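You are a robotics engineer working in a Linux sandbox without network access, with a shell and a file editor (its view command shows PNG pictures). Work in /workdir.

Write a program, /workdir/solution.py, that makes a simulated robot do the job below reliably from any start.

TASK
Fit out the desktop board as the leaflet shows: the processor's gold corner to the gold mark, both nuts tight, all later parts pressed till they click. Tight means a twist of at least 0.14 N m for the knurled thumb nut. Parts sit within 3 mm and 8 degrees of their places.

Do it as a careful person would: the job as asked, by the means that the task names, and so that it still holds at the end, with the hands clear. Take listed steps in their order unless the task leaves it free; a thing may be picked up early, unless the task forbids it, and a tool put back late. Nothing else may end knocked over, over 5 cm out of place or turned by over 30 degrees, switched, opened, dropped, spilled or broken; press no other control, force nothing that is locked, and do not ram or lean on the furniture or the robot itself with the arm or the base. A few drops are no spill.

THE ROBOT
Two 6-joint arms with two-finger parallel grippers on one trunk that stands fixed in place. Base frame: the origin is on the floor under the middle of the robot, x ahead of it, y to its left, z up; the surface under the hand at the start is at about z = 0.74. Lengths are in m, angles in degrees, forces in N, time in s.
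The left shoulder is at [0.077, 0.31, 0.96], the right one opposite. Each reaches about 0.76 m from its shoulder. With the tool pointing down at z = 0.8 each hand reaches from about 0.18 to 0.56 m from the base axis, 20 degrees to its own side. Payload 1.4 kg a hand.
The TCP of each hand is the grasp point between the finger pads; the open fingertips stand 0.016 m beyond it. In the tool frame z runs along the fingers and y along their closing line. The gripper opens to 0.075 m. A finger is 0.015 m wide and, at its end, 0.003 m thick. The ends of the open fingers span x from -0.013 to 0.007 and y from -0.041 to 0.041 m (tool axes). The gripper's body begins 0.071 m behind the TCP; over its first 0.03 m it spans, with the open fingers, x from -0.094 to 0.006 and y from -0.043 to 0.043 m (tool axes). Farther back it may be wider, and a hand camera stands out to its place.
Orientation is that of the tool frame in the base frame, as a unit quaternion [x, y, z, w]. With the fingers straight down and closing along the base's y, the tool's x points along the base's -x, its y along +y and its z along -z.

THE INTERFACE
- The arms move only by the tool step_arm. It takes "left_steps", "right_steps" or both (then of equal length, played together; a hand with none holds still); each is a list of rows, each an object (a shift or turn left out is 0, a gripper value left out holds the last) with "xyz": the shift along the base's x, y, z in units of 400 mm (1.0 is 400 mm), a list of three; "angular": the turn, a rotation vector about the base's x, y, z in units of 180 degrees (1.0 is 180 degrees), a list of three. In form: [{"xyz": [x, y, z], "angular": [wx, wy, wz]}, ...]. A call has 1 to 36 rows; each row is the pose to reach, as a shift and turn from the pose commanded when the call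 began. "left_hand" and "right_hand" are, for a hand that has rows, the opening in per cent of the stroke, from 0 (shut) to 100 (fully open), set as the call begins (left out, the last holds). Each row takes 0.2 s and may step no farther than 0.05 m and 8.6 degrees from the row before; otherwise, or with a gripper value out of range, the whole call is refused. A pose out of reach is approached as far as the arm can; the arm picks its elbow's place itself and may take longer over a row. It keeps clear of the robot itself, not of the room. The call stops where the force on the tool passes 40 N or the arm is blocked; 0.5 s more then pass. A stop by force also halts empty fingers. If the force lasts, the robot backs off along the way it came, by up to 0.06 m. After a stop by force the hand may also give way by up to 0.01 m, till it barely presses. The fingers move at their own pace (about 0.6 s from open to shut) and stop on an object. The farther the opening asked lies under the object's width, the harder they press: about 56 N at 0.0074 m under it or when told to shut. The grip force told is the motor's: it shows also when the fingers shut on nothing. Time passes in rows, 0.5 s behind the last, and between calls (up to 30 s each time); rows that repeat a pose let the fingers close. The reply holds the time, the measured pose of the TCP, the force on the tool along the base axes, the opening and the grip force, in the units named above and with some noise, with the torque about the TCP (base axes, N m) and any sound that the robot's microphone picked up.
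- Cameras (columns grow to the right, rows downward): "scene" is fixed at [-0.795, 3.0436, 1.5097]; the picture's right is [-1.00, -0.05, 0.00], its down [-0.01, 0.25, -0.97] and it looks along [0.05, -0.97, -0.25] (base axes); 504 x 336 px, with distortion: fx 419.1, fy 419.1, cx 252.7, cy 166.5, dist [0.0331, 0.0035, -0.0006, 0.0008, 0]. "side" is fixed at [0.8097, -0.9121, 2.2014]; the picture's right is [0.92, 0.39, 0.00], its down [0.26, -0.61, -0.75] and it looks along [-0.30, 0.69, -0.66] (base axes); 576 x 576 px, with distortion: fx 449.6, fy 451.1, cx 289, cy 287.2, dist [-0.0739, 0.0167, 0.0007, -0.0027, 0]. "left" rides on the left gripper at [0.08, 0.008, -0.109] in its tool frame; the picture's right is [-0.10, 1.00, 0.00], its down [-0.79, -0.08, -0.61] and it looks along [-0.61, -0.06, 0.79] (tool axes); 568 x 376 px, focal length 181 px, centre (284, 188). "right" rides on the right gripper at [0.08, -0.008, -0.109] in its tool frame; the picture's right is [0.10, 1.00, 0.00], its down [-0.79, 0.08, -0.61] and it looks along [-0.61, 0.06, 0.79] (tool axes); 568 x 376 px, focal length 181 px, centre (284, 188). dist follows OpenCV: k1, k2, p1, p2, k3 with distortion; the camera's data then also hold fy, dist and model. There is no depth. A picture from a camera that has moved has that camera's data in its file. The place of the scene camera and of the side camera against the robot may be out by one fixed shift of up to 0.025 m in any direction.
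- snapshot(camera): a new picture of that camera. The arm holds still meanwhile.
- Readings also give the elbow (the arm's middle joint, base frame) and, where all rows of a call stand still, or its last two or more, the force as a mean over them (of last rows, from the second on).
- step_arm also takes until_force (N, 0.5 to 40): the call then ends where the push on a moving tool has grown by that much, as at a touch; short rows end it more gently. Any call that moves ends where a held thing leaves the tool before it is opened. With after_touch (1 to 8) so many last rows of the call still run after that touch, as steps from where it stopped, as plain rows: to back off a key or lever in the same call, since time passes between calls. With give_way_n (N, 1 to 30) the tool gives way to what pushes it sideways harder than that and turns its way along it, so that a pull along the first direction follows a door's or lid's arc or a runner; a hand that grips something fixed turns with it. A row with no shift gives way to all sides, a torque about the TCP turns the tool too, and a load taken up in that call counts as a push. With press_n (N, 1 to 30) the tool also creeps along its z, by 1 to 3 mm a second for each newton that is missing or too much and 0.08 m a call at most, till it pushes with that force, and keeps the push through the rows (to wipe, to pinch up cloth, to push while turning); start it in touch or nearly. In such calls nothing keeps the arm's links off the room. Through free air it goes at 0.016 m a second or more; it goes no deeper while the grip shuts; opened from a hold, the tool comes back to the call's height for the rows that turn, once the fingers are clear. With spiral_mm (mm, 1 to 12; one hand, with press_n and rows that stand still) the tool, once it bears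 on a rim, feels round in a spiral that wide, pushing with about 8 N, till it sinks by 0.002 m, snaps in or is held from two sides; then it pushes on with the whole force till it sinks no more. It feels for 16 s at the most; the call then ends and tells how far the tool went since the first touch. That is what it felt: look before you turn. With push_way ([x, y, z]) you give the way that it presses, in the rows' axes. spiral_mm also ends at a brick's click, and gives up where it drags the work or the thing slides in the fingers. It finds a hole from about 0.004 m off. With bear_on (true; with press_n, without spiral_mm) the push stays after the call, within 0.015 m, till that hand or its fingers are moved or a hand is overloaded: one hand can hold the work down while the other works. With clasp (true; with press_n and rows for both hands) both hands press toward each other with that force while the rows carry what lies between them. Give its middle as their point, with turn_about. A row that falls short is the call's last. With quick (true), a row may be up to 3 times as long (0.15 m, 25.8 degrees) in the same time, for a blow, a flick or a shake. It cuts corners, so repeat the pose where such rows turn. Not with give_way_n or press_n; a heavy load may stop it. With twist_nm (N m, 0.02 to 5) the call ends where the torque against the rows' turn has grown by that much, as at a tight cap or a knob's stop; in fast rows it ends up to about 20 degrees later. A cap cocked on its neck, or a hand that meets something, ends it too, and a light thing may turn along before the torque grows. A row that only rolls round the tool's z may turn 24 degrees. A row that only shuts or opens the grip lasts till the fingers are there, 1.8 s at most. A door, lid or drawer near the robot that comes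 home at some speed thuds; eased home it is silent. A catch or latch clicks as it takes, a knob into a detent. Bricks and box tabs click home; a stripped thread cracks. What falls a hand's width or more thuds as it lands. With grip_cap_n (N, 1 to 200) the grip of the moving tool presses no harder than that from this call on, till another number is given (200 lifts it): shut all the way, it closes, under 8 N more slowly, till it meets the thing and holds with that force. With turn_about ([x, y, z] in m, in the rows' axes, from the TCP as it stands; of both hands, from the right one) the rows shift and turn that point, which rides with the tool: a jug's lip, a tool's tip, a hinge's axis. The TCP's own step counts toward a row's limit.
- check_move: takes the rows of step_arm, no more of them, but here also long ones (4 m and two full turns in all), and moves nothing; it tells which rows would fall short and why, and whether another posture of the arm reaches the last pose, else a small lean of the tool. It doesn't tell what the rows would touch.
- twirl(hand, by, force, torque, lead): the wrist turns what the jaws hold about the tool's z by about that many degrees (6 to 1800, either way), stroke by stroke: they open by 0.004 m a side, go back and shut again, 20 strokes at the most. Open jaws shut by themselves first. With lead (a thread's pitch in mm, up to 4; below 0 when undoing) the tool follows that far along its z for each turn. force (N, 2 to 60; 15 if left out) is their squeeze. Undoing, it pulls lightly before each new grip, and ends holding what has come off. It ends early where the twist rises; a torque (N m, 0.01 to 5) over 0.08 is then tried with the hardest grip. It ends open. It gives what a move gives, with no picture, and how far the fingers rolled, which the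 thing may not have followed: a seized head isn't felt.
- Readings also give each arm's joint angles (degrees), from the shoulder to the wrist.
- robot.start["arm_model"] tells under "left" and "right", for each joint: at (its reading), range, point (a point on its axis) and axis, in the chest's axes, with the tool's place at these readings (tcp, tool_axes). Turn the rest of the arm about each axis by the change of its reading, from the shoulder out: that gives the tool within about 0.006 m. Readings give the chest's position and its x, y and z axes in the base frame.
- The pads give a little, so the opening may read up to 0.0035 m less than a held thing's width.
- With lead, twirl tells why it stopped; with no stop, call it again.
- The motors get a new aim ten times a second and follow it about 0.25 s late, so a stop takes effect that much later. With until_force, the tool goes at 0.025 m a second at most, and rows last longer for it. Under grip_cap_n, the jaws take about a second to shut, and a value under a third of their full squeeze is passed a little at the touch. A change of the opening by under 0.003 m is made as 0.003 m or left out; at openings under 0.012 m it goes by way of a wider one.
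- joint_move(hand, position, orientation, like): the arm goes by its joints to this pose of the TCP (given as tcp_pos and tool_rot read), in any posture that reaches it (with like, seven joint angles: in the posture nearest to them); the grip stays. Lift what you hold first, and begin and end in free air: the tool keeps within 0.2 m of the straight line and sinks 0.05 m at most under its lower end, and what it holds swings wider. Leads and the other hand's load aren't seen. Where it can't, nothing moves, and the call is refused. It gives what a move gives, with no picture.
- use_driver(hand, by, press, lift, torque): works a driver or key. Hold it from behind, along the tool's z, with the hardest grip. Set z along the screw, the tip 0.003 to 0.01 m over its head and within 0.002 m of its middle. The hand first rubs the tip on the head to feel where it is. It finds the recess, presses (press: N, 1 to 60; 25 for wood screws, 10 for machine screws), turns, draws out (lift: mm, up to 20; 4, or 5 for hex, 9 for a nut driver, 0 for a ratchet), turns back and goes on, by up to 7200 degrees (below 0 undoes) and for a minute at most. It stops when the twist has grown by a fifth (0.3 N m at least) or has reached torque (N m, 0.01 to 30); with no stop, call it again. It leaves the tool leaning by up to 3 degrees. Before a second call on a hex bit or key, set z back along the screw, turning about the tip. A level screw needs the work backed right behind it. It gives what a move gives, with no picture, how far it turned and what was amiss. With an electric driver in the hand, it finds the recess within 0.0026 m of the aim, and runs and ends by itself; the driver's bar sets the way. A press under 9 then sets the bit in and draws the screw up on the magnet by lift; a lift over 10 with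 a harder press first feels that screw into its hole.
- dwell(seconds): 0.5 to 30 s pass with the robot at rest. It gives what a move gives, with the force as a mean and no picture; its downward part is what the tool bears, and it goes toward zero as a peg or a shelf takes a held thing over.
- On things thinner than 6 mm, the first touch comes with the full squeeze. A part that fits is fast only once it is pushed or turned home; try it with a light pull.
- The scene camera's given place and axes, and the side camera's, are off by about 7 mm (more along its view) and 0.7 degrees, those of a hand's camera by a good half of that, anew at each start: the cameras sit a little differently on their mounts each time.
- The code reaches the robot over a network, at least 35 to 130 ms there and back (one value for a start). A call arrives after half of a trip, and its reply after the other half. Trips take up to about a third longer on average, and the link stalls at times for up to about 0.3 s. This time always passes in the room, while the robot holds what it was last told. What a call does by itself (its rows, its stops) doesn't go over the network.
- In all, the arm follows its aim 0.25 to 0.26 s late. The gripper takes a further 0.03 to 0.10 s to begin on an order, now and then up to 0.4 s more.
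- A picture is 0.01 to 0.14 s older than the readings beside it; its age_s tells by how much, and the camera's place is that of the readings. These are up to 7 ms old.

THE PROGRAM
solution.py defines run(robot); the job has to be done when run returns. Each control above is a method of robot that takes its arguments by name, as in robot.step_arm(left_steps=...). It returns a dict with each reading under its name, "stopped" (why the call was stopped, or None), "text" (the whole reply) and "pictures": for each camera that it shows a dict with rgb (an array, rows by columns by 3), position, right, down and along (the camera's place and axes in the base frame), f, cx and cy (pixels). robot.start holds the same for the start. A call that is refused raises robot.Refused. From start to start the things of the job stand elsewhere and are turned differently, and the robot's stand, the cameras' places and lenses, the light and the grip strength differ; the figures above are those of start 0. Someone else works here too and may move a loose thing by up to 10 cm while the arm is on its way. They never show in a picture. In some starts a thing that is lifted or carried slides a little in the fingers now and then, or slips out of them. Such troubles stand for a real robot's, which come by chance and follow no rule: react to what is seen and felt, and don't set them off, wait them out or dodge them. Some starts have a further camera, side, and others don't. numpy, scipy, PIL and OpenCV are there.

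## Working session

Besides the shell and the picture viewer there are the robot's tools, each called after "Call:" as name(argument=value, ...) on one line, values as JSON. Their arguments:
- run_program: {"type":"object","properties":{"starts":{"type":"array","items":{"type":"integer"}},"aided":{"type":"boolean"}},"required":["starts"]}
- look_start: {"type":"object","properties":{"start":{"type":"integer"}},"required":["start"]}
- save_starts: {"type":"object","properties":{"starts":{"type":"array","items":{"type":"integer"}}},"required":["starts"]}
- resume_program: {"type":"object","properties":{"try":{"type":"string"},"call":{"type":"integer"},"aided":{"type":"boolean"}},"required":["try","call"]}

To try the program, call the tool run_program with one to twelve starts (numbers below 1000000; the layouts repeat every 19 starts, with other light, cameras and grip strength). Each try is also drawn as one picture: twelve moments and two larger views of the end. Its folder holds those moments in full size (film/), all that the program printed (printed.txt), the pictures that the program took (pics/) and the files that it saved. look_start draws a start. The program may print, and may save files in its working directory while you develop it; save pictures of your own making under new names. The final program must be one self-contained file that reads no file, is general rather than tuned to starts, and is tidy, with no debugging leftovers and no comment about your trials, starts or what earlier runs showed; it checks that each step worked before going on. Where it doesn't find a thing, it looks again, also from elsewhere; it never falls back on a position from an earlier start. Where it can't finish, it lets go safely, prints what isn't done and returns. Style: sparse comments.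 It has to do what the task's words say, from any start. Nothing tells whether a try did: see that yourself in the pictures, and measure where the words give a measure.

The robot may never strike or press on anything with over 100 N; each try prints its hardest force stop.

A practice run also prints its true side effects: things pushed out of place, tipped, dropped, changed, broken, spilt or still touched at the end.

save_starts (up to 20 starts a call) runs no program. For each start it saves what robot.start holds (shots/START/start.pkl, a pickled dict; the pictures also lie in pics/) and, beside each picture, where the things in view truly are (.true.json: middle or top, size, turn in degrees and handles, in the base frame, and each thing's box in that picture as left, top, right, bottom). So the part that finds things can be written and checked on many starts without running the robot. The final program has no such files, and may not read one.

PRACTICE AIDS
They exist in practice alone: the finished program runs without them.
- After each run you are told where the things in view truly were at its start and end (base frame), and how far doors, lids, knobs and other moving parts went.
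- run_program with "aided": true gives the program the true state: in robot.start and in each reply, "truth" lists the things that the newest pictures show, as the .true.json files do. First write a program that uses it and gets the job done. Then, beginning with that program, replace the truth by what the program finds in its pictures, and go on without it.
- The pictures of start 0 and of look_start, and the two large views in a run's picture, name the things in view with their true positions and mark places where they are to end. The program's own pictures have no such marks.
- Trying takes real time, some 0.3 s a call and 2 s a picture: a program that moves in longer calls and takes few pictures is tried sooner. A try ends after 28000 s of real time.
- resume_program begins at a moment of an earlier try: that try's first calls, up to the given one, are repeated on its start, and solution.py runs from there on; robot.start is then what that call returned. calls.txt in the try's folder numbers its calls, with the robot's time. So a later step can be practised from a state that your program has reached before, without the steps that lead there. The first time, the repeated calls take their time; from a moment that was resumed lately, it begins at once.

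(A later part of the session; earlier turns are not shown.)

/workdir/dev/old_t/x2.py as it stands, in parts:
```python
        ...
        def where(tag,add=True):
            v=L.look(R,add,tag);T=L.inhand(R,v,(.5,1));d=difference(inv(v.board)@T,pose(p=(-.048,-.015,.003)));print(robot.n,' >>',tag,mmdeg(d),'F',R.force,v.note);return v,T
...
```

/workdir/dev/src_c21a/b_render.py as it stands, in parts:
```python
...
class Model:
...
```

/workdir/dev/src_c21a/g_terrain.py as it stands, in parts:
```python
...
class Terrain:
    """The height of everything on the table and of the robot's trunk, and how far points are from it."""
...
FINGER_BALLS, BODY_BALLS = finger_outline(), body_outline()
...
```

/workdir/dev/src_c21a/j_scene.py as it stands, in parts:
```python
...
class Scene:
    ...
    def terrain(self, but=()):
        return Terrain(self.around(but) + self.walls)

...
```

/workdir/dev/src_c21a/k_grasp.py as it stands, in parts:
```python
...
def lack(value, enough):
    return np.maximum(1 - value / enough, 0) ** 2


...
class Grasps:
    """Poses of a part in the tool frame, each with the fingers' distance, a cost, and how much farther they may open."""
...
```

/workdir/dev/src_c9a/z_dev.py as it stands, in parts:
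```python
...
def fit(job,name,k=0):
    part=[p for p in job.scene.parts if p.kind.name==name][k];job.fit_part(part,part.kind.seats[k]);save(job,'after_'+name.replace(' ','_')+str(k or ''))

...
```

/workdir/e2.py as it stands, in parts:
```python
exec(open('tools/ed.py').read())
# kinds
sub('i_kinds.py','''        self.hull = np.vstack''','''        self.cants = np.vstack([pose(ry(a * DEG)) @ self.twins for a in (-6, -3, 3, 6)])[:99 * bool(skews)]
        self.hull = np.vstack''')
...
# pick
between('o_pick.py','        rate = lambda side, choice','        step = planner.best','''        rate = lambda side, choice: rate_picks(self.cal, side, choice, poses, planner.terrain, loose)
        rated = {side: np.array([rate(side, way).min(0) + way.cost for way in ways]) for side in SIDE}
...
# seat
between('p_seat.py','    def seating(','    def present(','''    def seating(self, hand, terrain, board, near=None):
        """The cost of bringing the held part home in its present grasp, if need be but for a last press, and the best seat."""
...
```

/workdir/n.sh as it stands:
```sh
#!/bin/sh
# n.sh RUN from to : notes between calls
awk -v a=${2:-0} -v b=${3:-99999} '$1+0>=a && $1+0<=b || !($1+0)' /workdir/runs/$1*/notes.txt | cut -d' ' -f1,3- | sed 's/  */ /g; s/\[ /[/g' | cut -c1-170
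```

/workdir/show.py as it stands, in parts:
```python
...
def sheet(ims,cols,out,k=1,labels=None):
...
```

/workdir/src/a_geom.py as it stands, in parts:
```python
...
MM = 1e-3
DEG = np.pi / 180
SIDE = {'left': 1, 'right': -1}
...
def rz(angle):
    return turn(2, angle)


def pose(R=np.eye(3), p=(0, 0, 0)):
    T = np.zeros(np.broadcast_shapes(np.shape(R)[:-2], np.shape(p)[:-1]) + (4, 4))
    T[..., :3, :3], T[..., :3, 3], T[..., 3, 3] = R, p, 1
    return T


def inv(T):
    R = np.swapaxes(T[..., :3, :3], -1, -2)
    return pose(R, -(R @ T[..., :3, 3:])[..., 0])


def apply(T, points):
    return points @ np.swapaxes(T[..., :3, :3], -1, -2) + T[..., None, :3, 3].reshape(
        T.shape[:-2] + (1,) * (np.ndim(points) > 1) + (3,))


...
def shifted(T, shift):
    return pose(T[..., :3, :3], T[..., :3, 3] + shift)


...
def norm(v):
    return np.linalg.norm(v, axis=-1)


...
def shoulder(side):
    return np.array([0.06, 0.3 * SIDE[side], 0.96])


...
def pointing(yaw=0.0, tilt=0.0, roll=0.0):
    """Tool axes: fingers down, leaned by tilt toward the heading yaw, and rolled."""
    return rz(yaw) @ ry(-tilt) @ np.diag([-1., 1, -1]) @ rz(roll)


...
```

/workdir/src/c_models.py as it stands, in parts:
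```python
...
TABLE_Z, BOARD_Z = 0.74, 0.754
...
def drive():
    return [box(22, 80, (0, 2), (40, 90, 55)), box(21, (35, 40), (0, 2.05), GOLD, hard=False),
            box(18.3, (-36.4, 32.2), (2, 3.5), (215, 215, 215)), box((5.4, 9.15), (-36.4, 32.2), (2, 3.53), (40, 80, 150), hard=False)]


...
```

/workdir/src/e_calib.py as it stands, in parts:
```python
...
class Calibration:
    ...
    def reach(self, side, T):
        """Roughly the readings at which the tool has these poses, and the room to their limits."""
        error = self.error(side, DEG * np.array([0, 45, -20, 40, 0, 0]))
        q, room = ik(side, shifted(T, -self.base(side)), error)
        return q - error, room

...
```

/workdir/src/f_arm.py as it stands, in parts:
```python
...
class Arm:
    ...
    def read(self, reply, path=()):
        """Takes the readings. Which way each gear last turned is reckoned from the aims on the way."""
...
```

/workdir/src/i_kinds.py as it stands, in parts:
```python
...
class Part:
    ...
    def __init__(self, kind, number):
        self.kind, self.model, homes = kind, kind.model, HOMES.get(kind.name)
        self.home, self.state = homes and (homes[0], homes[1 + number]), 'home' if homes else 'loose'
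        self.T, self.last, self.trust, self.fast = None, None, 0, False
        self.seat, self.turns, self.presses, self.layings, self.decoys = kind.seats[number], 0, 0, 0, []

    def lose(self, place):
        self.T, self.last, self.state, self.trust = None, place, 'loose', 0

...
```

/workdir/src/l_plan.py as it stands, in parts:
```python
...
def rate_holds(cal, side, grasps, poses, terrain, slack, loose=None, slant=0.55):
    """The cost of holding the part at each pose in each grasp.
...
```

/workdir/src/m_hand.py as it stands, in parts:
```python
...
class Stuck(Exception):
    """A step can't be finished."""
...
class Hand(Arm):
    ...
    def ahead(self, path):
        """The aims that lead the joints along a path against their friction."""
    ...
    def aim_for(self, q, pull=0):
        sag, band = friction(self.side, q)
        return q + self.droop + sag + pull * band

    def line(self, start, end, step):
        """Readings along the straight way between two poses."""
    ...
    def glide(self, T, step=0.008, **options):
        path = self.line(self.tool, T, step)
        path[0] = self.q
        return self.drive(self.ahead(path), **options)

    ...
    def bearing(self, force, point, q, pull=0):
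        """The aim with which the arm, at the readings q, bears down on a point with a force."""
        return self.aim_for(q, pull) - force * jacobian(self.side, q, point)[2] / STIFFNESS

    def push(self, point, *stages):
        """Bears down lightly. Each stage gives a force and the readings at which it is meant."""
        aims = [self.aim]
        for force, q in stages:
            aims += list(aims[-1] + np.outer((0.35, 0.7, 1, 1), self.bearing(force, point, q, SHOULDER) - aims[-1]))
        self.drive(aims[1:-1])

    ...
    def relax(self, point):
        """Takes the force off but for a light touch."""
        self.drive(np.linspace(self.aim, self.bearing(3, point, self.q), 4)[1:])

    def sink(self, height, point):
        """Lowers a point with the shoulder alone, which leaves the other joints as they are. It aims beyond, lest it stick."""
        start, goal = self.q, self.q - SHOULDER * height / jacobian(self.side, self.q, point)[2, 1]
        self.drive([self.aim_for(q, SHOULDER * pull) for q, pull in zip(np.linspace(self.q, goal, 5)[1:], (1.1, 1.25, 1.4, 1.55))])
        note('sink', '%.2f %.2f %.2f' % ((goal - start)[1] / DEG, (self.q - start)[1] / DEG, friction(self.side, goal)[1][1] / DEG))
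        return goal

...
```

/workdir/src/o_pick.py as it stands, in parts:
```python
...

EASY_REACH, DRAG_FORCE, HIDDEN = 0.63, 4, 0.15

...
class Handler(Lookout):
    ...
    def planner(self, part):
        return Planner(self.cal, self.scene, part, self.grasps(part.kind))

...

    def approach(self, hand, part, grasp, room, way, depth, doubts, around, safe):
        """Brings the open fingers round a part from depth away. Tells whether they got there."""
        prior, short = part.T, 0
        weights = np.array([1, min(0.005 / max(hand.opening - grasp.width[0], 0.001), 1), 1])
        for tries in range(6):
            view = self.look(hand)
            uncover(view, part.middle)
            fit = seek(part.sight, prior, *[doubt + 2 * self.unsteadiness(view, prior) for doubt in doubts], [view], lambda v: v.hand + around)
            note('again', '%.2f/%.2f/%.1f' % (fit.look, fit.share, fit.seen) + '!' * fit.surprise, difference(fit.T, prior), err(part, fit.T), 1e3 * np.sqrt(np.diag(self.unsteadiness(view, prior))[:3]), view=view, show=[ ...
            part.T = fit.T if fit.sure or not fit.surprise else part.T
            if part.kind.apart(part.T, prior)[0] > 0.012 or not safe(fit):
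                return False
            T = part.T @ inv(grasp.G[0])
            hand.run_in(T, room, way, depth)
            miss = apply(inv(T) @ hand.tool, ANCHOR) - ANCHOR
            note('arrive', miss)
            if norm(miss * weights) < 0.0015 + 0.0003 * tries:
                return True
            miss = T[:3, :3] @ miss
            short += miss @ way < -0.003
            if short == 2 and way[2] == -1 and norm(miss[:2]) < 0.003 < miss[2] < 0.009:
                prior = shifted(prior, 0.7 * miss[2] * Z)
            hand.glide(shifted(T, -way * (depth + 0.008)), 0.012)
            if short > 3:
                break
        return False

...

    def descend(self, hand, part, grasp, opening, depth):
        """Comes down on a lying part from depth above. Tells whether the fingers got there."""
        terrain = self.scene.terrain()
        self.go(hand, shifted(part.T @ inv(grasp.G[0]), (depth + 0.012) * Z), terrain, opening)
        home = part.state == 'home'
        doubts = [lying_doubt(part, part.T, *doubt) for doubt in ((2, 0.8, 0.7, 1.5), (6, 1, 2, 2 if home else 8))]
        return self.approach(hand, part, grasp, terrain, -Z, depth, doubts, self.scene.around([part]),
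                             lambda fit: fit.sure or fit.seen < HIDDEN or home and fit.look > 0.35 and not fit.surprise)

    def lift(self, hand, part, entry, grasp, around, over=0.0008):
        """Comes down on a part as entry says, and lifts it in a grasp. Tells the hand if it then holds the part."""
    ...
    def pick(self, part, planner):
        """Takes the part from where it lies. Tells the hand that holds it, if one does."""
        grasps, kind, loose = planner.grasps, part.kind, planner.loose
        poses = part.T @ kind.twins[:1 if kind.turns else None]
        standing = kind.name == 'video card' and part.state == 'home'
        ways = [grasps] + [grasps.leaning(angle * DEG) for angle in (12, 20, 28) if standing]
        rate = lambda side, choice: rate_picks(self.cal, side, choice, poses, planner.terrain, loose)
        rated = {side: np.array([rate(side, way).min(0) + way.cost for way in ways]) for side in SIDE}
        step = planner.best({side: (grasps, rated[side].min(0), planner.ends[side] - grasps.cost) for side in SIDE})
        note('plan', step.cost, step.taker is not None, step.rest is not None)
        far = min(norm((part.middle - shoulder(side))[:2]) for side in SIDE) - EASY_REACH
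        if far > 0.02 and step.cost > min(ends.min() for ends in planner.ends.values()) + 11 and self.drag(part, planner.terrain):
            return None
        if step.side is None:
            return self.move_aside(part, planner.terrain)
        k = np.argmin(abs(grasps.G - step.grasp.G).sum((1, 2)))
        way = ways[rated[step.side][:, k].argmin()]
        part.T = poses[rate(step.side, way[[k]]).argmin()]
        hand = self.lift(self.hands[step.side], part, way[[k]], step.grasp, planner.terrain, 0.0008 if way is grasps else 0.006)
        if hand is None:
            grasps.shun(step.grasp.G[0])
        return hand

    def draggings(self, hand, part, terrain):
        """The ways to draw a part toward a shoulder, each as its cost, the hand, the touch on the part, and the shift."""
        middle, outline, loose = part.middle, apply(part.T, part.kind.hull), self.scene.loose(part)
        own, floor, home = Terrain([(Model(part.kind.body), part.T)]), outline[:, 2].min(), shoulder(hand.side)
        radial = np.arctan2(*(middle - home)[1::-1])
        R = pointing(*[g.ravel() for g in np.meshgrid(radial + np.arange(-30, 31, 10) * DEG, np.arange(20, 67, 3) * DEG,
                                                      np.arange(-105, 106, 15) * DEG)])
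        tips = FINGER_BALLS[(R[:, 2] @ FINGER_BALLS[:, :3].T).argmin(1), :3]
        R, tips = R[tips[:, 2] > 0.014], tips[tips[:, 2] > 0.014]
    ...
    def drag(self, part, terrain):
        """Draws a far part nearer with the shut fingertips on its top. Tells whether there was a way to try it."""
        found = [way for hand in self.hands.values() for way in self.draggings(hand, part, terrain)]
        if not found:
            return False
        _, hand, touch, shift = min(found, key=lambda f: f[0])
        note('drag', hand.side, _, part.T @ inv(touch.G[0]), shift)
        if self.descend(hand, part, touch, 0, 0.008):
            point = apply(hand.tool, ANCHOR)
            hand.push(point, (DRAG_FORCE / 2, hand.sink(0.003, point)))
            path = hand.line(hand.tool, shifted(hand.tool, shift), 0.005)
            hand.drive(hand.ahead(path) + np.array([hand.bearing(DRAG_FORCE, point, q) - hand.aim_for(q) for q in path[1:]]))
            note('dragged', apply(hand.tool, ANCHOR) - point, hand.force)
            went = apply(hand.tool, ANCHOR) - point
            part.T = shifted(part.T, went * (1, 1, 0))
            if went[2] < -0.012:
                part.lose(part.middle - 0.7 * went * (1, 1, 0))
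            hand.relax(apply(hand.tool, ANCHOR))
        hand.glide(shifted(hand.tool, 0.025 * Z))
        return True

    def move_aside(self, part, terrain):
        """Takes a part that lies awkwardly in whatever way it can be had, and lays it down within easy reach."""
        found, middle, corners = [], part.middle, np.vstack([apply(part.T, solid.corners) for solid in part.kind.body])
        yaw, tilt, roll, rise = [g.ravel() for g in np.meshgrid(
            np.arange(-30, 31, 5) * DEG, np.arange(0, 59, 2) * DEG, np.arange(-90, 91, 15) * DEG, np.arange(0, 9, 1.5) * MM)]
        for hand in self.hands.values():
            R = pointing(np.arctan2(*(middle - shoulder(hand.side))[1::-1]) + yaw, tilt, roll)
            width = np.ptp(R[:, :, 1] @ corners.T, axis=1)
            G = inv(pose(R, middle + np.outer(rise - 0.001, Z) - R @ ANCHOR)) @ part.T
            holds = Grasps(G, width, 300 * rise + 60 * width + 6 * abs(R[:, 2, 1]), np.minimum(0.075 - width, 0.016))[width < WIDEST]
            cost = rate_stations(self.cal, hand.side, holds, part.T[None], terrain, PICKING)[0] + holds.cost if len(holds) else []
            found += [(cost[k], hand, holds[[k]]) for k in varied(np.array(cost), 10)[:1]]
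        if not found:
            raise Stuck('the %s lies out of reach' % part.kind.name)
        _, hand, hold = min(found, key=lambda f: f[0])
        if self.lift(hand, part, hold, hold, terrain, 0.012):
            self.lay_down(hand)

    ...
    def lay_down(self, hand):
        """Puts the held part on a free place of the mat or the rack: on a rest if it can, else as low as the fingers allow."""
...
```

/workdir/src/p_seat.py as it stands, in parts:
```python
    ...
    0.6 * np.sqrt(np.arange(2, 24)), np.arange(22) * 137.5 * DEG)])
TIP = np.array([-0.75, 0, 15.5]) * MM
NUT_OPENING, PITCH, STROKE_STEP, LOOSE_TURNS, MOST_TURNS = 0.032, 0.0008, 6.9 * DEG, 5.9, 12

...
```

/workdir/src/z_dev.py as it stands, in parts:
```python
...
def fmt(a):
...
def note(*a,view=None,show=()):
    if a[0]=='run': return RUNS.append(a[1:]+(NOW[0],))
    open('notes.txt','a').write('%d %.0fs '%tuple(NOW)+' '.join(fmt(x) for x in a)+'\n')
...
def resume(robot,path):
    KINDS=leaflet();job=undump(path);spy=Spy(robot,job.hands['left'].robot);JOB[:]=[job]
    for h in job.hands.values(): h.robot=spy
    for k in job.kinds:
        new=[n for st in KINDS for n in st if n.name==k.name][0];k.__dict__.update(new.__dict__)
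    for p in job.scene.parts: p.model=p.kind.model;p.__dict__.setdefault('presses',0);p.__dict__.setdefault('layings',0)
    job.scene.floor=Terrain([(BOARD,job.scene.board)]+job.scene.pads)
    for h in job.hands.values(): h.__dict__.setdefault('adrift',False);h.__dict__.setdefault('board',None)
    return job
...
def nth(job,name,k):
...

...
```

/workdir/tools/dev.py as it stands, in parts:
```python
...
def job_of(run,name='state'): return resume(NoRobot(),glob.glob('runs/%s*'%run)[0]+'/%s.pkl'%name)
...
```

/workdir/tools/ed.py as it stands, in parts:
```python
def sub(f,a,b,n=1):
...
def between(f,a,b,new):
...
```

```bash
cd /workdir && ./n.sh 047_start90 370 470 | cut -c1-210 | head -60
```

```text
370 board 0.72 315 [0.7 0.3 -0.8 0.3 0.2 -0.4] 1
373 sink 0.36 0.24 1.47
375 push 15 0
376 !! heard: snap
376 push 23 1
378 pressed right at[403 -57 796] z[-0. 0. -1.] y[-0.57 0.82 0.01] True
378 saved after_long_heat_sink cpu 143 rss 375
378 ===== long heat sink 1
380 board 0.00 0 [0. 0. 0. 0. 0. 0.] 2
380 examine long heat sink ((0.73 0.68 0.62) (0.67 0.49 0.55) (0.58 0.40 0.53) (0.59 0.52 0.42)) at[757 -348 747] z[0.75 0.66 -0.03] y[0.66 -0.75 0. ] E(-3 -0 -1 t92/90)
380 plan inf False False
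380 drag right 25 at[758 -333 768] z[0.73 -0.04 -0.68] y[0.68 -0.04 0.73] [-0.1 0.03 0. ]
383 board 0.00 0 [0. 0. 0. 0. 0. 0.] 2
383 again 0.90/0.88/0.9 [1.2 0.8 -1.1 0.6 0.2 -0.2] E(-2 1 -2 t92/90) [0.55 1.11 0.76]
384 arrive [1. 1.7 -0.4]mm
386 board 0.00 0 [0. 0. 0. 0. 0. 0.] 2
386 again 0.91/0.87/0.8 [2.1 1. -0.7 1.1 0.4 0. ] E(-1 1 -1 t91/90) [0.55 1.09 0.79]
387 arrive [0.3 -4.3 1.3]mm
389 board 0.00 0 [0. 0. 0. 0. 0. 0.] 2
389 again 0.90/0.82/1.0 [1.9 2.2 0.1 -0.2 -0.2 -0.2] E(-1 2 -1 t92/90) [0.55 1.11 0.78]
390 arrive [0.2 -4.2 1.9]mm
392 board 0.00 0 [0. 0. 0. 0. 0. 0.] 2
392 again 0.92/0.84/1.0 [1.9 0.9 -0.4 0.3 0.1 -0. ] E(-1 1 -1 t92/90) [0.56 1.1 0.78]
393 arrive [1.2 1.4 0.2]mm
394 sink 0.25 0.72 1.75
396 dragged [-0.1 0.02 -0.02] [7.5 -1.6 -2.6]
401 board 0.00 0 [0. 0. 0. 0. 0. 0.] 2
401 refind at[759 -349 747] z[0.71 0.71 0. ] y[0.71 -0.71 0. ]
403 board 0.00 0 [0. 0. 0. 0. 0. 0.] 2
403 examine long heat sink ((0.73 0.72 0.60) (0.65 0.50 0.58) (0.57 0.44 0.41) (0.61 0.36 0.52)) at[757 -347 747] z[0.74 0.67 -0.02] y[0.67 -0.74 0. ] E(-3 1 -1 t91/90)
403 plan inf False False
403 drag right 25 at[758 -331 768] z[0.73 -0.04 -0.68] y[0.68 -0.04 0.73] [-0.1 0.03 0. ]
405 board 0.00 0 [0. 0. 0. 0. 0. 0.] 2
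405 again 0.94/0.83/1.0 [1.4 1. -0.9 0.3 0.5 -0.4] E(-2 2 -2 t91/90) [0.54 1.11 0.75]
406 arrive [1. -2.8 1.8]mm
408 board 0.00 0 [0. 0. 0. 0. 0. 0.] 2
408 again 0.91/0.84/1.0 [1.8 -0.7 -0.4 0.3 0.6 -0.6] E(-1 1 -1 t91/90) [0.55 1.09 0.78]
409 arrive [-0.7 0.3 -0. ]mm
410 sink 0.25 0.41 1.75
412 dragged [-0.1 0.03 -0.02] [7.6 -2.2 -1.7]
417 board 0.00 0 [0. 0. 0. 0. 0. 0.] 2
417 refind at[758 -349 747] z[0.71 0.71 0. ] y[0.71 -0.71 0. ]
419 board 0.00 0 [0. 0. 0. 0. 0. 0.] 2
419 examine long heat sink ((0.76 0.71 0.60) (0.64 0.52 0.57) (0.62 0.43 0.54) (0.56 0.57 0.42)) at[757 -346 746] z[0.74 0.67 -0.01] y[0.67 -0.74 0. ] E(-2 2 -1 t91/90)
419 plan inf False False
419 drag right 25 at[758 -331 768] z[0.73 -0.04 -0.68] y[0.68 -0.04 0.73] [-0.1 0.03 0. ]
421 board 0.00 0 [0. 0. 0. 0. 0. 0.] 2
421 again 0.90/0.85/0.9 [1.8 1.5 -1. 0.5 0.6 -0.2] E(-0 3 -2 t91/90) [0.54 1.11 0.75]
422 arrive [0.8 0.2 -0.1]mm
423 sink 0.25 0.49 1.74
425 dragged [-0.1 0.02 -0.02] [8.3 -1.7 -1.4]
430 board 0.00 0 [0. 0. 0. 0. 0. 0.] 2
430 refind at[757 -349 747] z[0.74 0.67 0. ] y[0.67 -0.74 0. ]
432 board 0.00 0 [0. 0. 0. 0. 0. 0.] 2
432 examine long heat sink ((0.76 0.70 0.61) (0.66 0.47 0.57) (0.57 0.64 0.43) (0.59 0.38 0.53)) at[757 -347 746] z[0.74 0.67 -0.02] y[0.67 -0.74 0. ] E(-2 1 -1 t91/90)
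432 plan inf False False
432 drag right 25 at[757 -331 768] z[0.73 -0.04 -0.68] y[0.68 -0.04 0.73] [-0.1 0.03 0. ]
434 board 0.00 0 [0. 0. 0. 0. 0. 0.] 2
434 again 0.82/0.86/0.8 [1.7 1. -0.5 0.4 0.5 -0.4] E(-1 2 -1 t91/90) [0.54 1.11 0.75]
435 arrive [0.2 0.4 0.4]mm
```

```bash
cd /workdir && f(){ ./n.sh $1 $2 $3 | grep -v " board \| arrive\| sink \| again" | cut -c1-60,61-230 | sed 's/((.*))//' | cut -c1-170; echo; }; f 047_start89 112 130; f 047_start93 436 458; f 047_start96 146 162; f 047_start94 102 165; f 047_start94 638 700; f 047_start91 94 110 | head -8; grep -n -A8 "^def cooler\|^def long_sink(\|^def security\|^def start_b" src/c_models.py | cut -d- -f2- | cut -c1-200
```

```text
112 saved after_memory_stick1 cpu 65 rss 367
112 ===== security module 0
115 examine security module  at[689 86 744] z[1. 0.06 0.01] y[0.05 -1. 0.05] E?
115 plan inf False False
115 drag left 26 at[696 86 764] z[0.73 -0.24 -0.64] y[0.69 0.3 0.66] [-49.9 2.9 0. ]mm
124 dragged [-44.6 -0.1 -2.5]mm [8.3 -3.2 -1.8]
129 examine security module  at[649 88 744] z[1. 0.03 -0.02] y[0.03 -1. 0. ] E?
129 plan inf False False
129 pick security module left at[653 91 758] z[0.6 -0.15 -0.79] y[0.44 0.88 0.16] 25.9mm 33.9mm 32.0mm

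436 examine buzzer () () ()
436 examine thumb nut  at[581 -422 750] z[-0.68 0.74 -0. ] y[0.74 0.68 -0. ] E(4 -126 -2 t90/0)
436 refind at[574 -430 746] z[0.2 -0.98 0. ] y[-0.98 -0.2 0. ]
436 STUCK the buzzer was not found
436 FAILED buzzer
436 saved after_buzzer cpu 186 rss 381
436 ===== start button 0
439 examine start button  at[677 75 752] z[-0.34 -0.94 -0. ] y[-0.94 0.34 0.01] E?
439 plan inf False False
439 drag left 25 at[667 62 775] z[0.6 -0.12 -0.79] y[0.8 0.11 0.59] [-64. -28.5 0. ]mm
449 dragged [-66.1 -20.9 -18.3]mm [9.9 -2. -0.9]
454 refind at[648 73 751] z[0.29 -0.96 0. ] y[-0.96 -0.29 0. ]
456 examine start button  at[663 67 751] z[-0.96 -0.26 0.01] y[-0.26 0.96 -0. ] E?

146 sits 0.73/0.77/1.0 [0.1 -0.4 -0.5 0.3 -0.1 -0. ] E(0 -1 -0 t0/0)
146 sits 0.73/0.77/1.0 [0.1 -0.4 -0.5 0.3 -0.1 -0. ] E(0 -1 -0 t0/0)
146 saved after_cooler cpu 80 rss 337
146 ===== fan 0
150 examine fan  at[743 -361 740] z[-0.01 0.01 1. ] y[-0.55 0.84 -0.01] E(1 -0 1 t1/0)
150 plan inf False False
150 drag right 25 at[734 -368 771] z[0.69 0.06 -0.72] y[-0.67 -0.32 -0.67] [-79.7 7.2 0. ]mm
156 dragged [-76.4 6.8 -4.3]mm [7.7 -0.3 -0.1]
161 examine fan  at[667 -355 740] z[0. 0. 1.] y[-0.56 0.83 0. ] E(-0 1 -1 t0/0)
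161 plan 1.85 False False
161 pick fan right at[659 -361 758] z[0.58 0.4 -0.71] y[-0.56 0.83 0. ] 58.0mm 74.0mm 14.2mm

102 sits 1.05/0.88/0.9 [-0.3 -0.4 -0.1 -0.3 0.3 -0.2] E(0 -1 1 t0/0)
102 sits 1.05/0.88/0.9 [-0.3 -0.4 -0.1 -0.3 0.3 -0.2] E(0 -1 1 t0/0)
102 saved after_socket_frame cpu 58 rss 338
102 ===== cooler 0
106 examine cooler  at[766 -465 740] z[-0.05 -0.06 1. ] y[-0.36 -0.93 -0.08] E(-0 -6 -1 t5/0)
106 plan inf False False
106 STUCK the cooler lies out of reach
108 examine cooler  at[766 -465 740] z[-0.04 -0.01 1. ] y[-0.36 -0.93 -0.02] E(0 -5 -0 t3/0)
108 plan 15.85 False False
108 drag right 28 at[755 -472 786] z[0.83 -0.05 -0.56] y[-0.55 -0.23 -0.8 ] [-47.4 44.5 0. ]mm
118 dragged [-60.5 44.7 -32.2]mm [6.5 -1.7 -3.4]
123 refind at[759 -456 740] z[0. 0. 1.] y[-0.43 -0.9 0. ]
125 examine cooler  at[758 -458 740] z[0.01 -0. 1. ] y[-0.42 -0.91 0. ] E(1 -3 0 t1/0)
125 plan inf False False
125 drag right 28 at[749 -464 786] z[0.8 -0.04 -0.6 ] y[-0.59 -0.23 -0.77] [-40.4 37.3 0. ]mm
131 dragged [-43.4 35.1 -12.7]mm [6.4 -2.5 -1.6]
136 refind at[756 -453 740] z[0. 0. 1.] y[-0.47 -0.88 0. ]
138 examine cooler  at[755 -455 740] z[0.01 -0. 1. ] y[-0.43 -0.9 -0. ] E(0 -3 0 t0/0)
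138 plan inf False False
138 drag right 28 at[748 -463 785] z[0.8 -0.04 -0.6 ] y[-0.59 -0.23 -0.77] [-36.8 33.8 0. ]mm
144 dragged [-34.6 29.2 -3.5]mm [7.8 -2.6 -0.5]
148 examine cooler  at[747 -447 740] z[-0.01 0.01 1. ] y[-0.41 -0.91 0.01] E(1 -0 -0 t1/0)
148 plan 4.94 False False
148 pick cooler right at[713 -431 775] z[0.71 -0.32 -0.63] y[0.41 0.91 -0.01] 62.0mm 75.0mm 16.3mm
152 shut 61.2mm [62.]mm 57
154 in hand 0.73/0.88/1.0 [-1.3 0.3 -0.6 -0.1 -0.3 -0.5]
154 next [1.05] 1.05 False False
155 !! stopped in row 7 (right hand): the held thing left the tool
157 SLIP cooler at[720 -526 940] z[-0.08 0.13 0.99] y[-0.5 -0.86 0.07]
160 refind None

638 saved after_long_heat_sink cpu 210 rss 358
641 plan inf False False
641 drag left 42 at[743 234 767] z[0.84 -0.26 -0.47] y[-0.36 0.38 -0.85] [-11.8 84.2 0. ]mm
656 plan inf False False
656 drag left 42 at[742 230 767] z[0.84 -0.26 -0.47] y[-0.36 0.38 -0.85] [-11.7 84.2 0. ]mm
666 dragged [-14.6 78.5 -15.5]mm [-11.4 -3.6 7.4]
671 refind at[614 281 752] z[-0. -1. 0.] y[-1. 0. 0.]
677 refind at[746 223 747] z[0.74 0.67 0. ] y[0.67 -0.74 0. ]
680 plan inf False False
680 drag left 33 at[737 257 768] z[0.82 -0.39 -0.42] y[-0.11 0.61 -0.78] [-30.8 68.4 0. ]mm
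697 refind None
700 refind None

94 saved after_memory_stick1 cpu 58 rss 344
94 ===== security module 0
98 examine security module  at[700 174 743] z[0.72 0.7 -0. ] y[0.7 -0.72 -0.01] E?
98 plan inf False False
98 STUCK the security module lies out of reach
101 examine security module  at[699 174 744] z[0.73 0.69 -0.01] y[0.69 -0.73 -0.01] E?
101 plan inf False False
101 STUCK the security module lies out of reach
87:def cooler():
    solids = [box(58, 58, (7.6, 30), STEEL), box(12.7, 116, (4, 7), GREY), box(38, 38, (0, 7.6), BLACK)]
    for y in (-58, 58):
        solids += [disc((0, y), 16, (4, 7), GREY), disc((0, y), 5.6, (4, 7.03), (40, 60, 80), hard=False)]
    return solids + rim((0, 0), (58.4, 58.4), 1.8, (27, 33.5), (70, 72, 76), 30)


def nut():
    return [disc((0, 0), 19.6, (6.8, 24), BLACK, sides=16), disc((0, 0), 13.5, (0, 6.8), BLACK),
-
115:def long_sink():
    return [box(14, 56, (0, 9.7), GREY)] + [box(14, 1.1, (9.7, 24), GREY, (0, y)) for y in np.linspace(-27.45, 27.45, 14)]


def cell():
    return [disc((0, 10), 20, 3.2, SILVER, axis=0, sides=20)]


def cell_top():
-
150:def start_button():
    return module(12.5, 20, 20, 14, (210, 170, 30)) + [disc((0, 0), 11, (20, 22), BLACK)]


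154:def security():
    return module(8, 18, 24, 14, (110, 70, 150))


def buzzer():
    return [disc((0, 0), 12, (0, 16), BLACK, sides=16), disc((0, 0), 2.5, (0, 16.1), SILVER, 2, False, 8)]


def network_card():
```

```bash
cd /workdir && cat tools/shots.py | head -30; ls runs/047_start90*/ | head -20; python3 tools/shots.py 047_start90 3 1 380f 392f 403f
```

```text
# usage: shots.py RUN cols zoom call[r|f]...   draws noted views with their fitted models
import sys
exec(open('/workdir/tools/base.py').read());exec(open('/workdir/src/z_dev.py').read())
run=glob.glob('runs/%s*'%sys.argv[1])[0];SH,LG,RU=logs(os.path.basename(run));K={k.name:k for s in leaflet() for k in s}
cols,k=int(sys.argv[2]),float(sys.argv[3]);ims=[];lab=[]
for a in sys.argv[4:]:
    raw=a.endswith('r');full=a.endswith('f');n=int(a.rstrip('rf'))
    for c,name,v,show in SH:
        if c==n:
            th=[(K[m[0]].model if m else BOARD,T) for m,T in show]
            if full or not th: fr=(0,0,568,376);z=1
            else:
                px=project(v['camera'],apply(th[0][1],th[0][0].middle));h=int(210/k);u,w=int(np.clip(px[0],h,568-h)),int(np.clip(px[1],h,376-h));fr=(u-h,w-h,u+h,w+h);z=int(k)
            ims.append(outline(v['pixels'] if v['pixels'].ndim==3 else cv2.imdecode(v['pixels'],1),[] if raw else th[:1],v['camera'],fr,z));lab.append('%d %s'%(c,name))
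sheet(ims,cols,'v/a.png',1,lab)
after_clock_cell.pkl
after_cooler.pkl
after_drive_heat_sink.pkl
after_fan.pkl
after_long_heat_sink.pkl
after_long_heat_sink1.pkl
after_memory_stick.pkl
after_memory_stick1.pkl
after_processor.pkl
after_security_module.pkl
after_socket_frame.pkl
after_square_heat_sink.pkl
after_stick_drive.pkl
after_survey.pkl
calls.txt
film
film.png
log_00046.pkl
log_00076.pkl
log_00117.pkl
```

View /workdir/v/a.png

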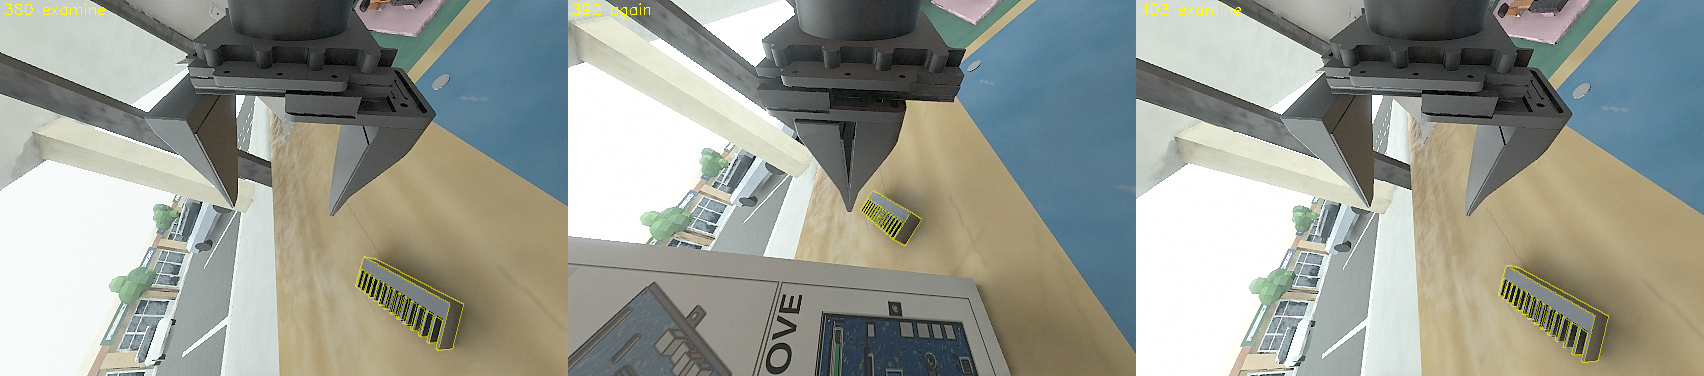

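```bash
cd /workdir && cat > e3.py <<'EOF'
exec(open('tools/ed.py').read())
between('o_pick.py','    def draggings(','    def move_aside(','''    def touches(self, part, way, R, tips):
        """Poses of the shut fingers for drawing a part along a way, with their costs: hooked over its far edge, or on its top."""
        middle, outline = part.middle, apply(part.T, part.kind.hull)
        own, floor, across = Terrain([(Model(part.kind.body), part.T)], 0), outline[:, 2].min(), np.cross(way, Z)
        steps = np.arange(-0.02, 0.08, 0.001)
        heights = own.height(middle - np.outer(steps, way) + np.outer((-0.006, 0, 0.006), across)[:, None])
        ends = np.where(heights > floor + 0.002, steps, 0).max(1)
        top = heights[:, steps > ends.max() - 0.01].max()
        level, fingers = max(top - 0.007, floor + 0.001), FINGER_BALLS[:, :3] @ R.transpose(0, 2, 1) - tips[:, None]
        behind = ends.max() + 0.003 + np.where(fingers[..., 2] < top + 0.002 - level, fingers @ way, 0).max(1)
        askew = 250 * np.ptp(ends) + 3 * abs(R[:, :, 2] @ across) + 2 * abs(R[:, :, 0] @ way)
        yield pose(R, middle * (1, 1, 0) + level * Z - np.outer(behind, way) - tips), askew, top - level + 0.008
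        for step, height in zip(steps[:41:4], heights.min(0)[:41:4]):
            if height > outline[:, 2].max() - 0.005:
                foot = ((outline[outline[:, 2] < floor + 0.0015] - middle) @ way).max() + step
                tipping = 5 * lack(foot, 0.008 + 0.7 * (height - floor)) + 30 * abs(step)
                yield pose(R, middle * (1, 1, 0) - step * way + (height + 0.002) * Z - tips), 9 + tipping + np.zeros(len(R)), 0

    def draggings(self, hand, part, terrain):
        """The ways to draw a part toward a shoulder, each as its cost, the hand, the touch, the shift and the depth of the hook."""
        middle, outline, loose, home = part.middle, apply(part.T, part.kind.hull), self.scene.loose(part), shoulder(hand.side)
        radial, distance = np.arctan2(*(middle - home)[1::-1]), norm((middle - home)[:2])
        R = pointing(*[g.ravel() for g in np.meshgrid(radial + np.arange(-30, 31, 10) * DEG, np.arange(20, 73, 3) * DEG,
                                                      np.arange(-105, 106, 15) * DEG)])
        tips = FINGER_BALLS[(R[:, 2] @ FINGER_BALLS[:, :3].T).argmin(1), :3]
        R, tips = R[tips[:, 2] > 0.014], (R @ tips[..., None])[tips[:, 2] > 0.014, :, 0]
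        for way in rz(radial + np.arange(105, 256, 15) * DEG) @ X:
            shifts = np.outer(np.arange(0.005, 0.091, 0.005), way)
            free = terrain.height(outline + shifts[:, None], 3).max(1) < outline[:, 2].min() + 0.003
            aside = abs(apply(inv(self.scene.board), outline + shifts[:, None])[..., 1] - self.scene.mat[:, 1].mean()).max(1)
            shifts = shifts[np.cumprod(free & (aside <= max(aside[0], np.ptp(self.scene.mat[:, 1]) / 2 - 0.005))) > 0]
            left = np.maximum(norm((middle + shifts - home)[:, :2]), min(EASY_REACH - 0.03, distance - 0.04))
            if not len(left) or left.min() > distance - 0.012:
                continue
            for tools, cost, depth in self.touches(part, way, R, tips):
                touches = Grasps(inv(tools) @ part.T, np.zeros(len(R)), cost + 60 * left.min() + 4 * part.drags[bool(depth)], np.zeros(len(R)))
                shift = shifts[left.argmin()] + 0.004 * way * bool(depth)
                for share in (0, 1, 0.5):
                    T = shifted(part.T, share * shift + 0.001 * Z)[None]
                    touches.cost = touches.cost + rate_holds(self.cal, hand.side, touches, T, terrain, 0, loose, 1)[0] / 2
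                    touches = touches[np.argsort(touches.cost)[:np.isfinite(touches.cost).sum()][:200]]
                    if not len(touches):
                        break
                else:
                    yield touches.cost[0], hand, touches[[0]], shift, depth

    def drag(self, part, terrain):
        """Draws a part nearer with the shut fingertips. Tells whether there was a way to try it."""
        found = [way for hand in self.hands.values() if norm((part.middle - shoulder(hand.side))[:2]) < 0.76
                 for way in self.draggings(hand, part, terrain)]
        if not found:
            return False
        _, hand, touch, shift, depth = min(found, key=lambda f: f[0])
        note('drag', hand.side, _, part.T @ inv(touch.G[0]), shift, depth)
        part.drags[bool(depth)] += 1
        if self.descend(hand, part, touch, 0, max(depth, 0.008), 0.002):
            point = apply(hand.tool, TIP)
            force = 2 * (point[2] < TABLE_Z + 0.008) if depth else DRAG_FORCE
            if force:
                hand.push(point, (force / 2, hand.sink(0.003, point)))
            path = hand.line(hand.tool, shifted(hand.tool, shift), 0.005)
            hand.drive(hand.ahead(path) + np.array([hand.bearing(force, point, q) - hand.aim_for(q) for q in path[1:]]))
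            note('dragged', apply(hand.tool, TIP) - point, hand.force)
            went = apply(hand.tool, TIP) - point
            part.T = shifted(part.T, went * (1, 1, 0) * (0.85 if went[2] > -0.012 else 0.3))
            part.lose(part.middle)
            hand.relax(apply(hand.tool, TIP))
            hand.glide(shifted(hand.tool, 0.012 * Z - 0.004 * shift / norm(shift)))
        hand.glide(shifted(hand.tool, 0.025 * Z))
        return True

''')
sub('o_pick.py','EASY_REACH, DRAG_FORCE, HIDDEN = 0.63, 4, 0.15','EASY_REACH, DRAG_FORCE, HIDDEN = 0.63, 6, 0.15\nTIP = np.array([-0.75, 0, 15.5]) * MM')
sub('p_seat.py','TIP = np.array([-0.75, 0, 15.5]) * MM\n','')
sub('o_pick.py','doubts, around, safe):','doubts, around, safe, slack=0):')
sub('o_pick.py','< 0.0015 + 0.0003 * tries:','< 0.0015 + 0.0003 * tries + slack:')
sub('o_pick.py','def descend(self, hand, part, grasp, opening, depth):','def descend(self, hand, part, grasp, opening, depth, slack=0):')
sub('o_pick.py','home and fit.look > 0.35 and not fit.surprise)','home and fit.look > 0.35 and not fit.surprise, slack)')
sub('o_pick.py','''        if step.side is None:
            return self.move_aside(part, planner.terrain)
''','''        if step.side is None:
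            if not self.move_aside(part, planner.terrain) and not self.drag(part, planner.terrain):
                raise Stuck('the %s lies out of reach' % kind.name)
            return None
''')
sub('o_pick.py','''        if not found:
            raise Stuck('the %s lies out of reach' % part.kind.name)
        _, hand, hold = min(found, key=lambda f: f[0])
        if self.lift(hand, part, hold, hold, terrain, 0.012):
            self.lay_down(hand)
''','''        if found:
            _, hand, hold = min(found, key=lambda f: f[0])
            if self.lift(hand, part, hold, hold, terrain, 0.012):
                self.lay_down(hand)
        return bool(found)
''')
sub('o_pick.py','"""Takes a part that lies awkwardly in whatever way it can be had, and lays it down within easy reach."""','"""Takes a part that lies awkwardly in whatever way it can be had, and lays it down elsewhere. Tells whether it could try."""')
sub('i_kinds.py','''self.layings, self.decoys = kind.seats[number], 0, 0, 0, []''','''self.layings, self.drags, self.decoys = kind.seats[number], 0, 0, 0, [0, 0], []''')
sub('z_dev.py',"p.__dict__.setdefault('layings',0)","p.__dict__.setdefault('layings',0);p.__dict__.setdefault('drags',[0,0])")
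EOF
python3 e3.py && cat src/g_terrain.py | sed -n 1,60p && cat > t141.py <<'EOF'
exec(open('/workdir/tools/dev.py').read())
for run,st,name,k in (('047_start90','after_long_heat_sink','long heat sink',1),('047_start94','after_socket_frame','cooler',0),('047_start94','after_long_heat_sink','long heat sink',1),('047_start91','after_memory_stick1','security module',0),('047_start89','after_memory_stick1','security module',0),('047_start93','after_buzzer','start button',0),('047_start96','after_cooler','fan',0)):
    job=job_of(run,st);p=nth(job,name,k);t=time.time();ter=job.scene.terrain([p])
    f=sorted([w for h in job.hands.values() if norm((p.middle-shoulder(h.side))[:2])<.76 for w in job.draggings(h,p,ter)],key=lambda w:w[0])
    print(run,name,p.middle*1e3,'%.1fs'%(time.time()-t))
    for hook in (1,0):
        for c,h,g,s,d in [w for w in f if bool(w[4])==hook][:1]: print('   ',hook,'%.1f'%c,h.side,fmt(p.T@inv(g.G[0])),(s*1e3).round(),fmt(d),(job.cal.reach(h.side,p.T@inv(g.G[0]))[1]/DEG).round())
EOF
python3 t141.py
```

```text
# ---------------------------------------------------------------- room for the hands

class Terrain:
    """The height of everything on the table and of the robot's trunk, and how far points are from it."""

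    CORNER, PITCH, SHAPE = np.array([0.08, -0.8]), 0.0015, (620, 1040)
    RADII = np.array([0, 1.5, 3, 4.5, 7.5, 12, 18, 24, 33, 45]) * MM

    def __init__(self, things, level=TABLE_Z):
        height = np.full(self.SHAPE, level, np.float32)
        bodies = [apply(T, s.corners) for model, T in things for s in model.solids if s.hard] + [s.corners for s in TRUNK]
        for corners in sorted(bodies, key=lambda c: c[:, 2].max()):
            if corners[:, 2].max() > level:
                outline = cv2.convexHull(np.round((corners[:, 1::-1] - self.CORNER[::-1]) / self.PITCH * 16).astype(np.int32))
                cv2.fillConvexPoly(height, outline, float(corners[:, 2].max()), shift=4)
        levels = [height]
        for step in np.round(np.diff(self.RADII) / self.PITCH).astype(int):
            levels.append(cv2.dilate(levels[-1], cv2.getStructuringElement(cv2.MORPH_ELLIPSE, (2 * step + 1,) * 2)))
        self.levels = np.stack(levels, -1)
        self.reach = np.r_[0, (self.RADII[1:] + self.RADII[:-1]) / 2].astype(np.float32)

    def height(self, points, level=0):
        cells = np.clip(np.round((points[..., :2] - self.CORNER) / self.PITCH).astype(int), 0, np.subtract(self.SHAPE, 1))
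        return self.levels[cells[..., 0], cells[..., 1], level]

    def distance(self, points):
        """Negative within things."""
        if points.size > 300000:
            return np.concatenate([self.distance(half) for half in np.array_split(points, 2)])
        above = points[..., 2:].astype(np.float32) - self.height(points, slice(None))
        beside = np.hypot(self.reach, np.maximum(above, 0)).min(-1)
        return np.where(above[..., 0] < 0, above[..., 0], np.minimum(beside, self.RADII[-1]))

    def clearance(self, poses, balls):
        """The least distance of balls, given as x, y, z and radius, at each of the poses."""
        return (self.distance(apply(poses, balls[..., :3])) - balls[..., 3]).min(-1)

    def headroom(self, poses, balls):
        """As clearance, but allowing for things that lie on the table unknown."""
        points = apply(poses, balls[..., :3])
        return (np.minimum(self.distance(points), points[..., 2] - TABLE_Z - 0.025) - balls[..., 3]).min(-1)


def finger_outline():
    """Points on both shut fingers from the tips upward, then more on their edges."""
    z, back, inner, outer = np.array(FINGER)[::-1].T
    points = []
    for k, level in enumerate((15.5, 11, 7, 2, -4, -12, -21, -31, -42, -54, -8, -16.5, -26, -36.5, -48)):
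        rear = np.interp(level, z, back)
        for x in np.linspace(rear, 5.5, 3 + int(-rear / 22) if k < 10 else 2):
            for y in (np.interp(level, z, inner), np.interp(level, z, outer))[7 < level < 15:]:
                points += [(x, s * y, level, level < 0) for s in (1, -1)]
    return np.array(points) * MM


def body_outline():
    """The gripper's body, the camera with its bracket, and the wrist."""
    points = [(x, y, -71, 0) for x in np.linspace(-94, 6, 6) for y in np.linspace(-43, 43, 5)]
047_start90 long heat sink [ 771.83 -339.35  747.  ] 9.6s
    1 41.7 right at[ 793 -327  758] z[ 0.86 -0.05 -0.52] y[0.51 0.23 0.83] [-84. -42.   0.] 15.0mm 4.0
    0 46.7 right at[ 763 -332  769] z[ 0.73 -0.04 -0.68] y[ 0.68 -0.04  0.73] [-90.   5.   0.] 0 8.0
047_start94 cooler [ 765.87 -465.13  756.75] 6.0s
    0 49.7 right at[ 755 -471  784] z[ 0.83 -0.05 -0.56] y[-0.55 -0.23 -0.8 ] [-47.  44.   0.] 0 8.0
047_start94 long heat sink [755.38 215.56 747.  ] 4.7s
    0 59.1 left at[740 237 768] z[ 0.82 -0.25 -0.52] y[-0.28  0.61 -0.74] [-35.  83.   0.] 0 3.0
047_start91 security module [708.67 181.72 744.  ] 6.8s
047_start89 security module [699.63  88.18 744.  ] 7.9s
    1 47.8 left at[701  66 755] z[ 0.73 -0.24 -0.64] y[0.69 0.3  0.66] [-11.  21.   0.] 15.0mm 3.0
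    0 47.2 left at[695  87 764] z[ 0.69 -0.23 -0.68] y[0.72 0.29 0.63] [-50.   3.   0.] 0 6.0
047_start93 start button [672.82  64.94 751.25] 7.5s
    1 38.9 left at[688  59 764] z[ 0.68 -0.13 -0.72] y[0.73 0.12 0.67] [-49.   5.   0.] 15.0mm 7.0
    0 45.4 left at[665  62 774] z[ 0.49 -0.19 -0.85] y[ 0.79 -0.3   0.53] [-78. -35.   0.] 0 7.0
047_start96 fan [ 742.21 -363.04  747.5 ] 16.7s
    1 40.6 right at[ 764 -332  759] z[ 0.77  0.2  -0.6 ] y[-0.58 -0.15 -0.8 ] [-72. -60.   0.] 15.0mm 3.0
    0 45.3 right at[ 735 -370  771] z[ 0.69  0.06 -0.72] y[-0.67 -0.32 -0.67] [-84.  31.   0.] 0 8.0
```

```bash
cd /workdir && cat > t142.py <<'EOF'
exec(open('/workdir/tools/dev.py').read())
ims=[]
for run,st,name,k in (('047_start94','after_long_heat_sink','long heat sink',1),('047_start91','after_memory_stick1','security module',0),('047_start89','after_memory_stick1','security module',0)):
    job=job_of(run,st);p=nth(job,name,k);ter=job.scene.terrain()
    h=ter.levels[...,0];im=cv2.applyColorMap(np.uint8(np.clip((h-.74)/.06,0,1)**.6*255),cv2.COLORMAP_JET)
    c=lambda x:tuple(np.round((np.array(x[:2])-ter.CORNER)/ter.PITCH).astype(int)[::-1].tolist())
    cv2.circle(im,c(p.middle),20,(255,255,255),1)
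    m=job.scene.mat;cv2.polylines(im,[np.array([c(apply(job.scene.board,np.array([x,y,0]))) for x,y in ((m[0,0],m[0,1]),(m[0,0],m[1,1]),(m[1,0],m[1,1]),(m[1,0],m[0,1]))])],1,(255,255,255))
    for s in SIDE: cv2.circle(im,c(shoulder(s)),int(.63/ter.PITCH),(200,200,200),1)
    ims.append(im[120:520,300:900][::-1,::-1,::-1])
sheet(ims,3,'v/a.png',1)
EOF
python3 t142.py; grep -n "^LEAFLET\|^RACK\|^PAD\|^FINGER" -A2 src/c_models.py | cut -c1-220
```

```text
71:RACK = Model(rack_solids())
72:PAD = Model([box(150, 212, (0, 5), PINK)] + [box(*plinth[2:], (5, 12.6), PINK, plinth[:2]) for plinth in PLINTHS])
73-TRUNK = [box(260, 900, (0, 1000), BLACK), box(385, 490, (0, 1050), BLACK)]
74:LEAFLET = Model([box((-8, 150), 430, (0, 12), WHITE), box((2, 150), 430, (0, 300), WHITE)])
75-
76-
--
175:FINGER = ((14.6, -7, 0.05, 2.7), (-12.2, -30.5, 0.85, 7.5), (-54, -67.6, 3.5, 24.7), (-62, -75, 3.8, 25))
176-
177-
```

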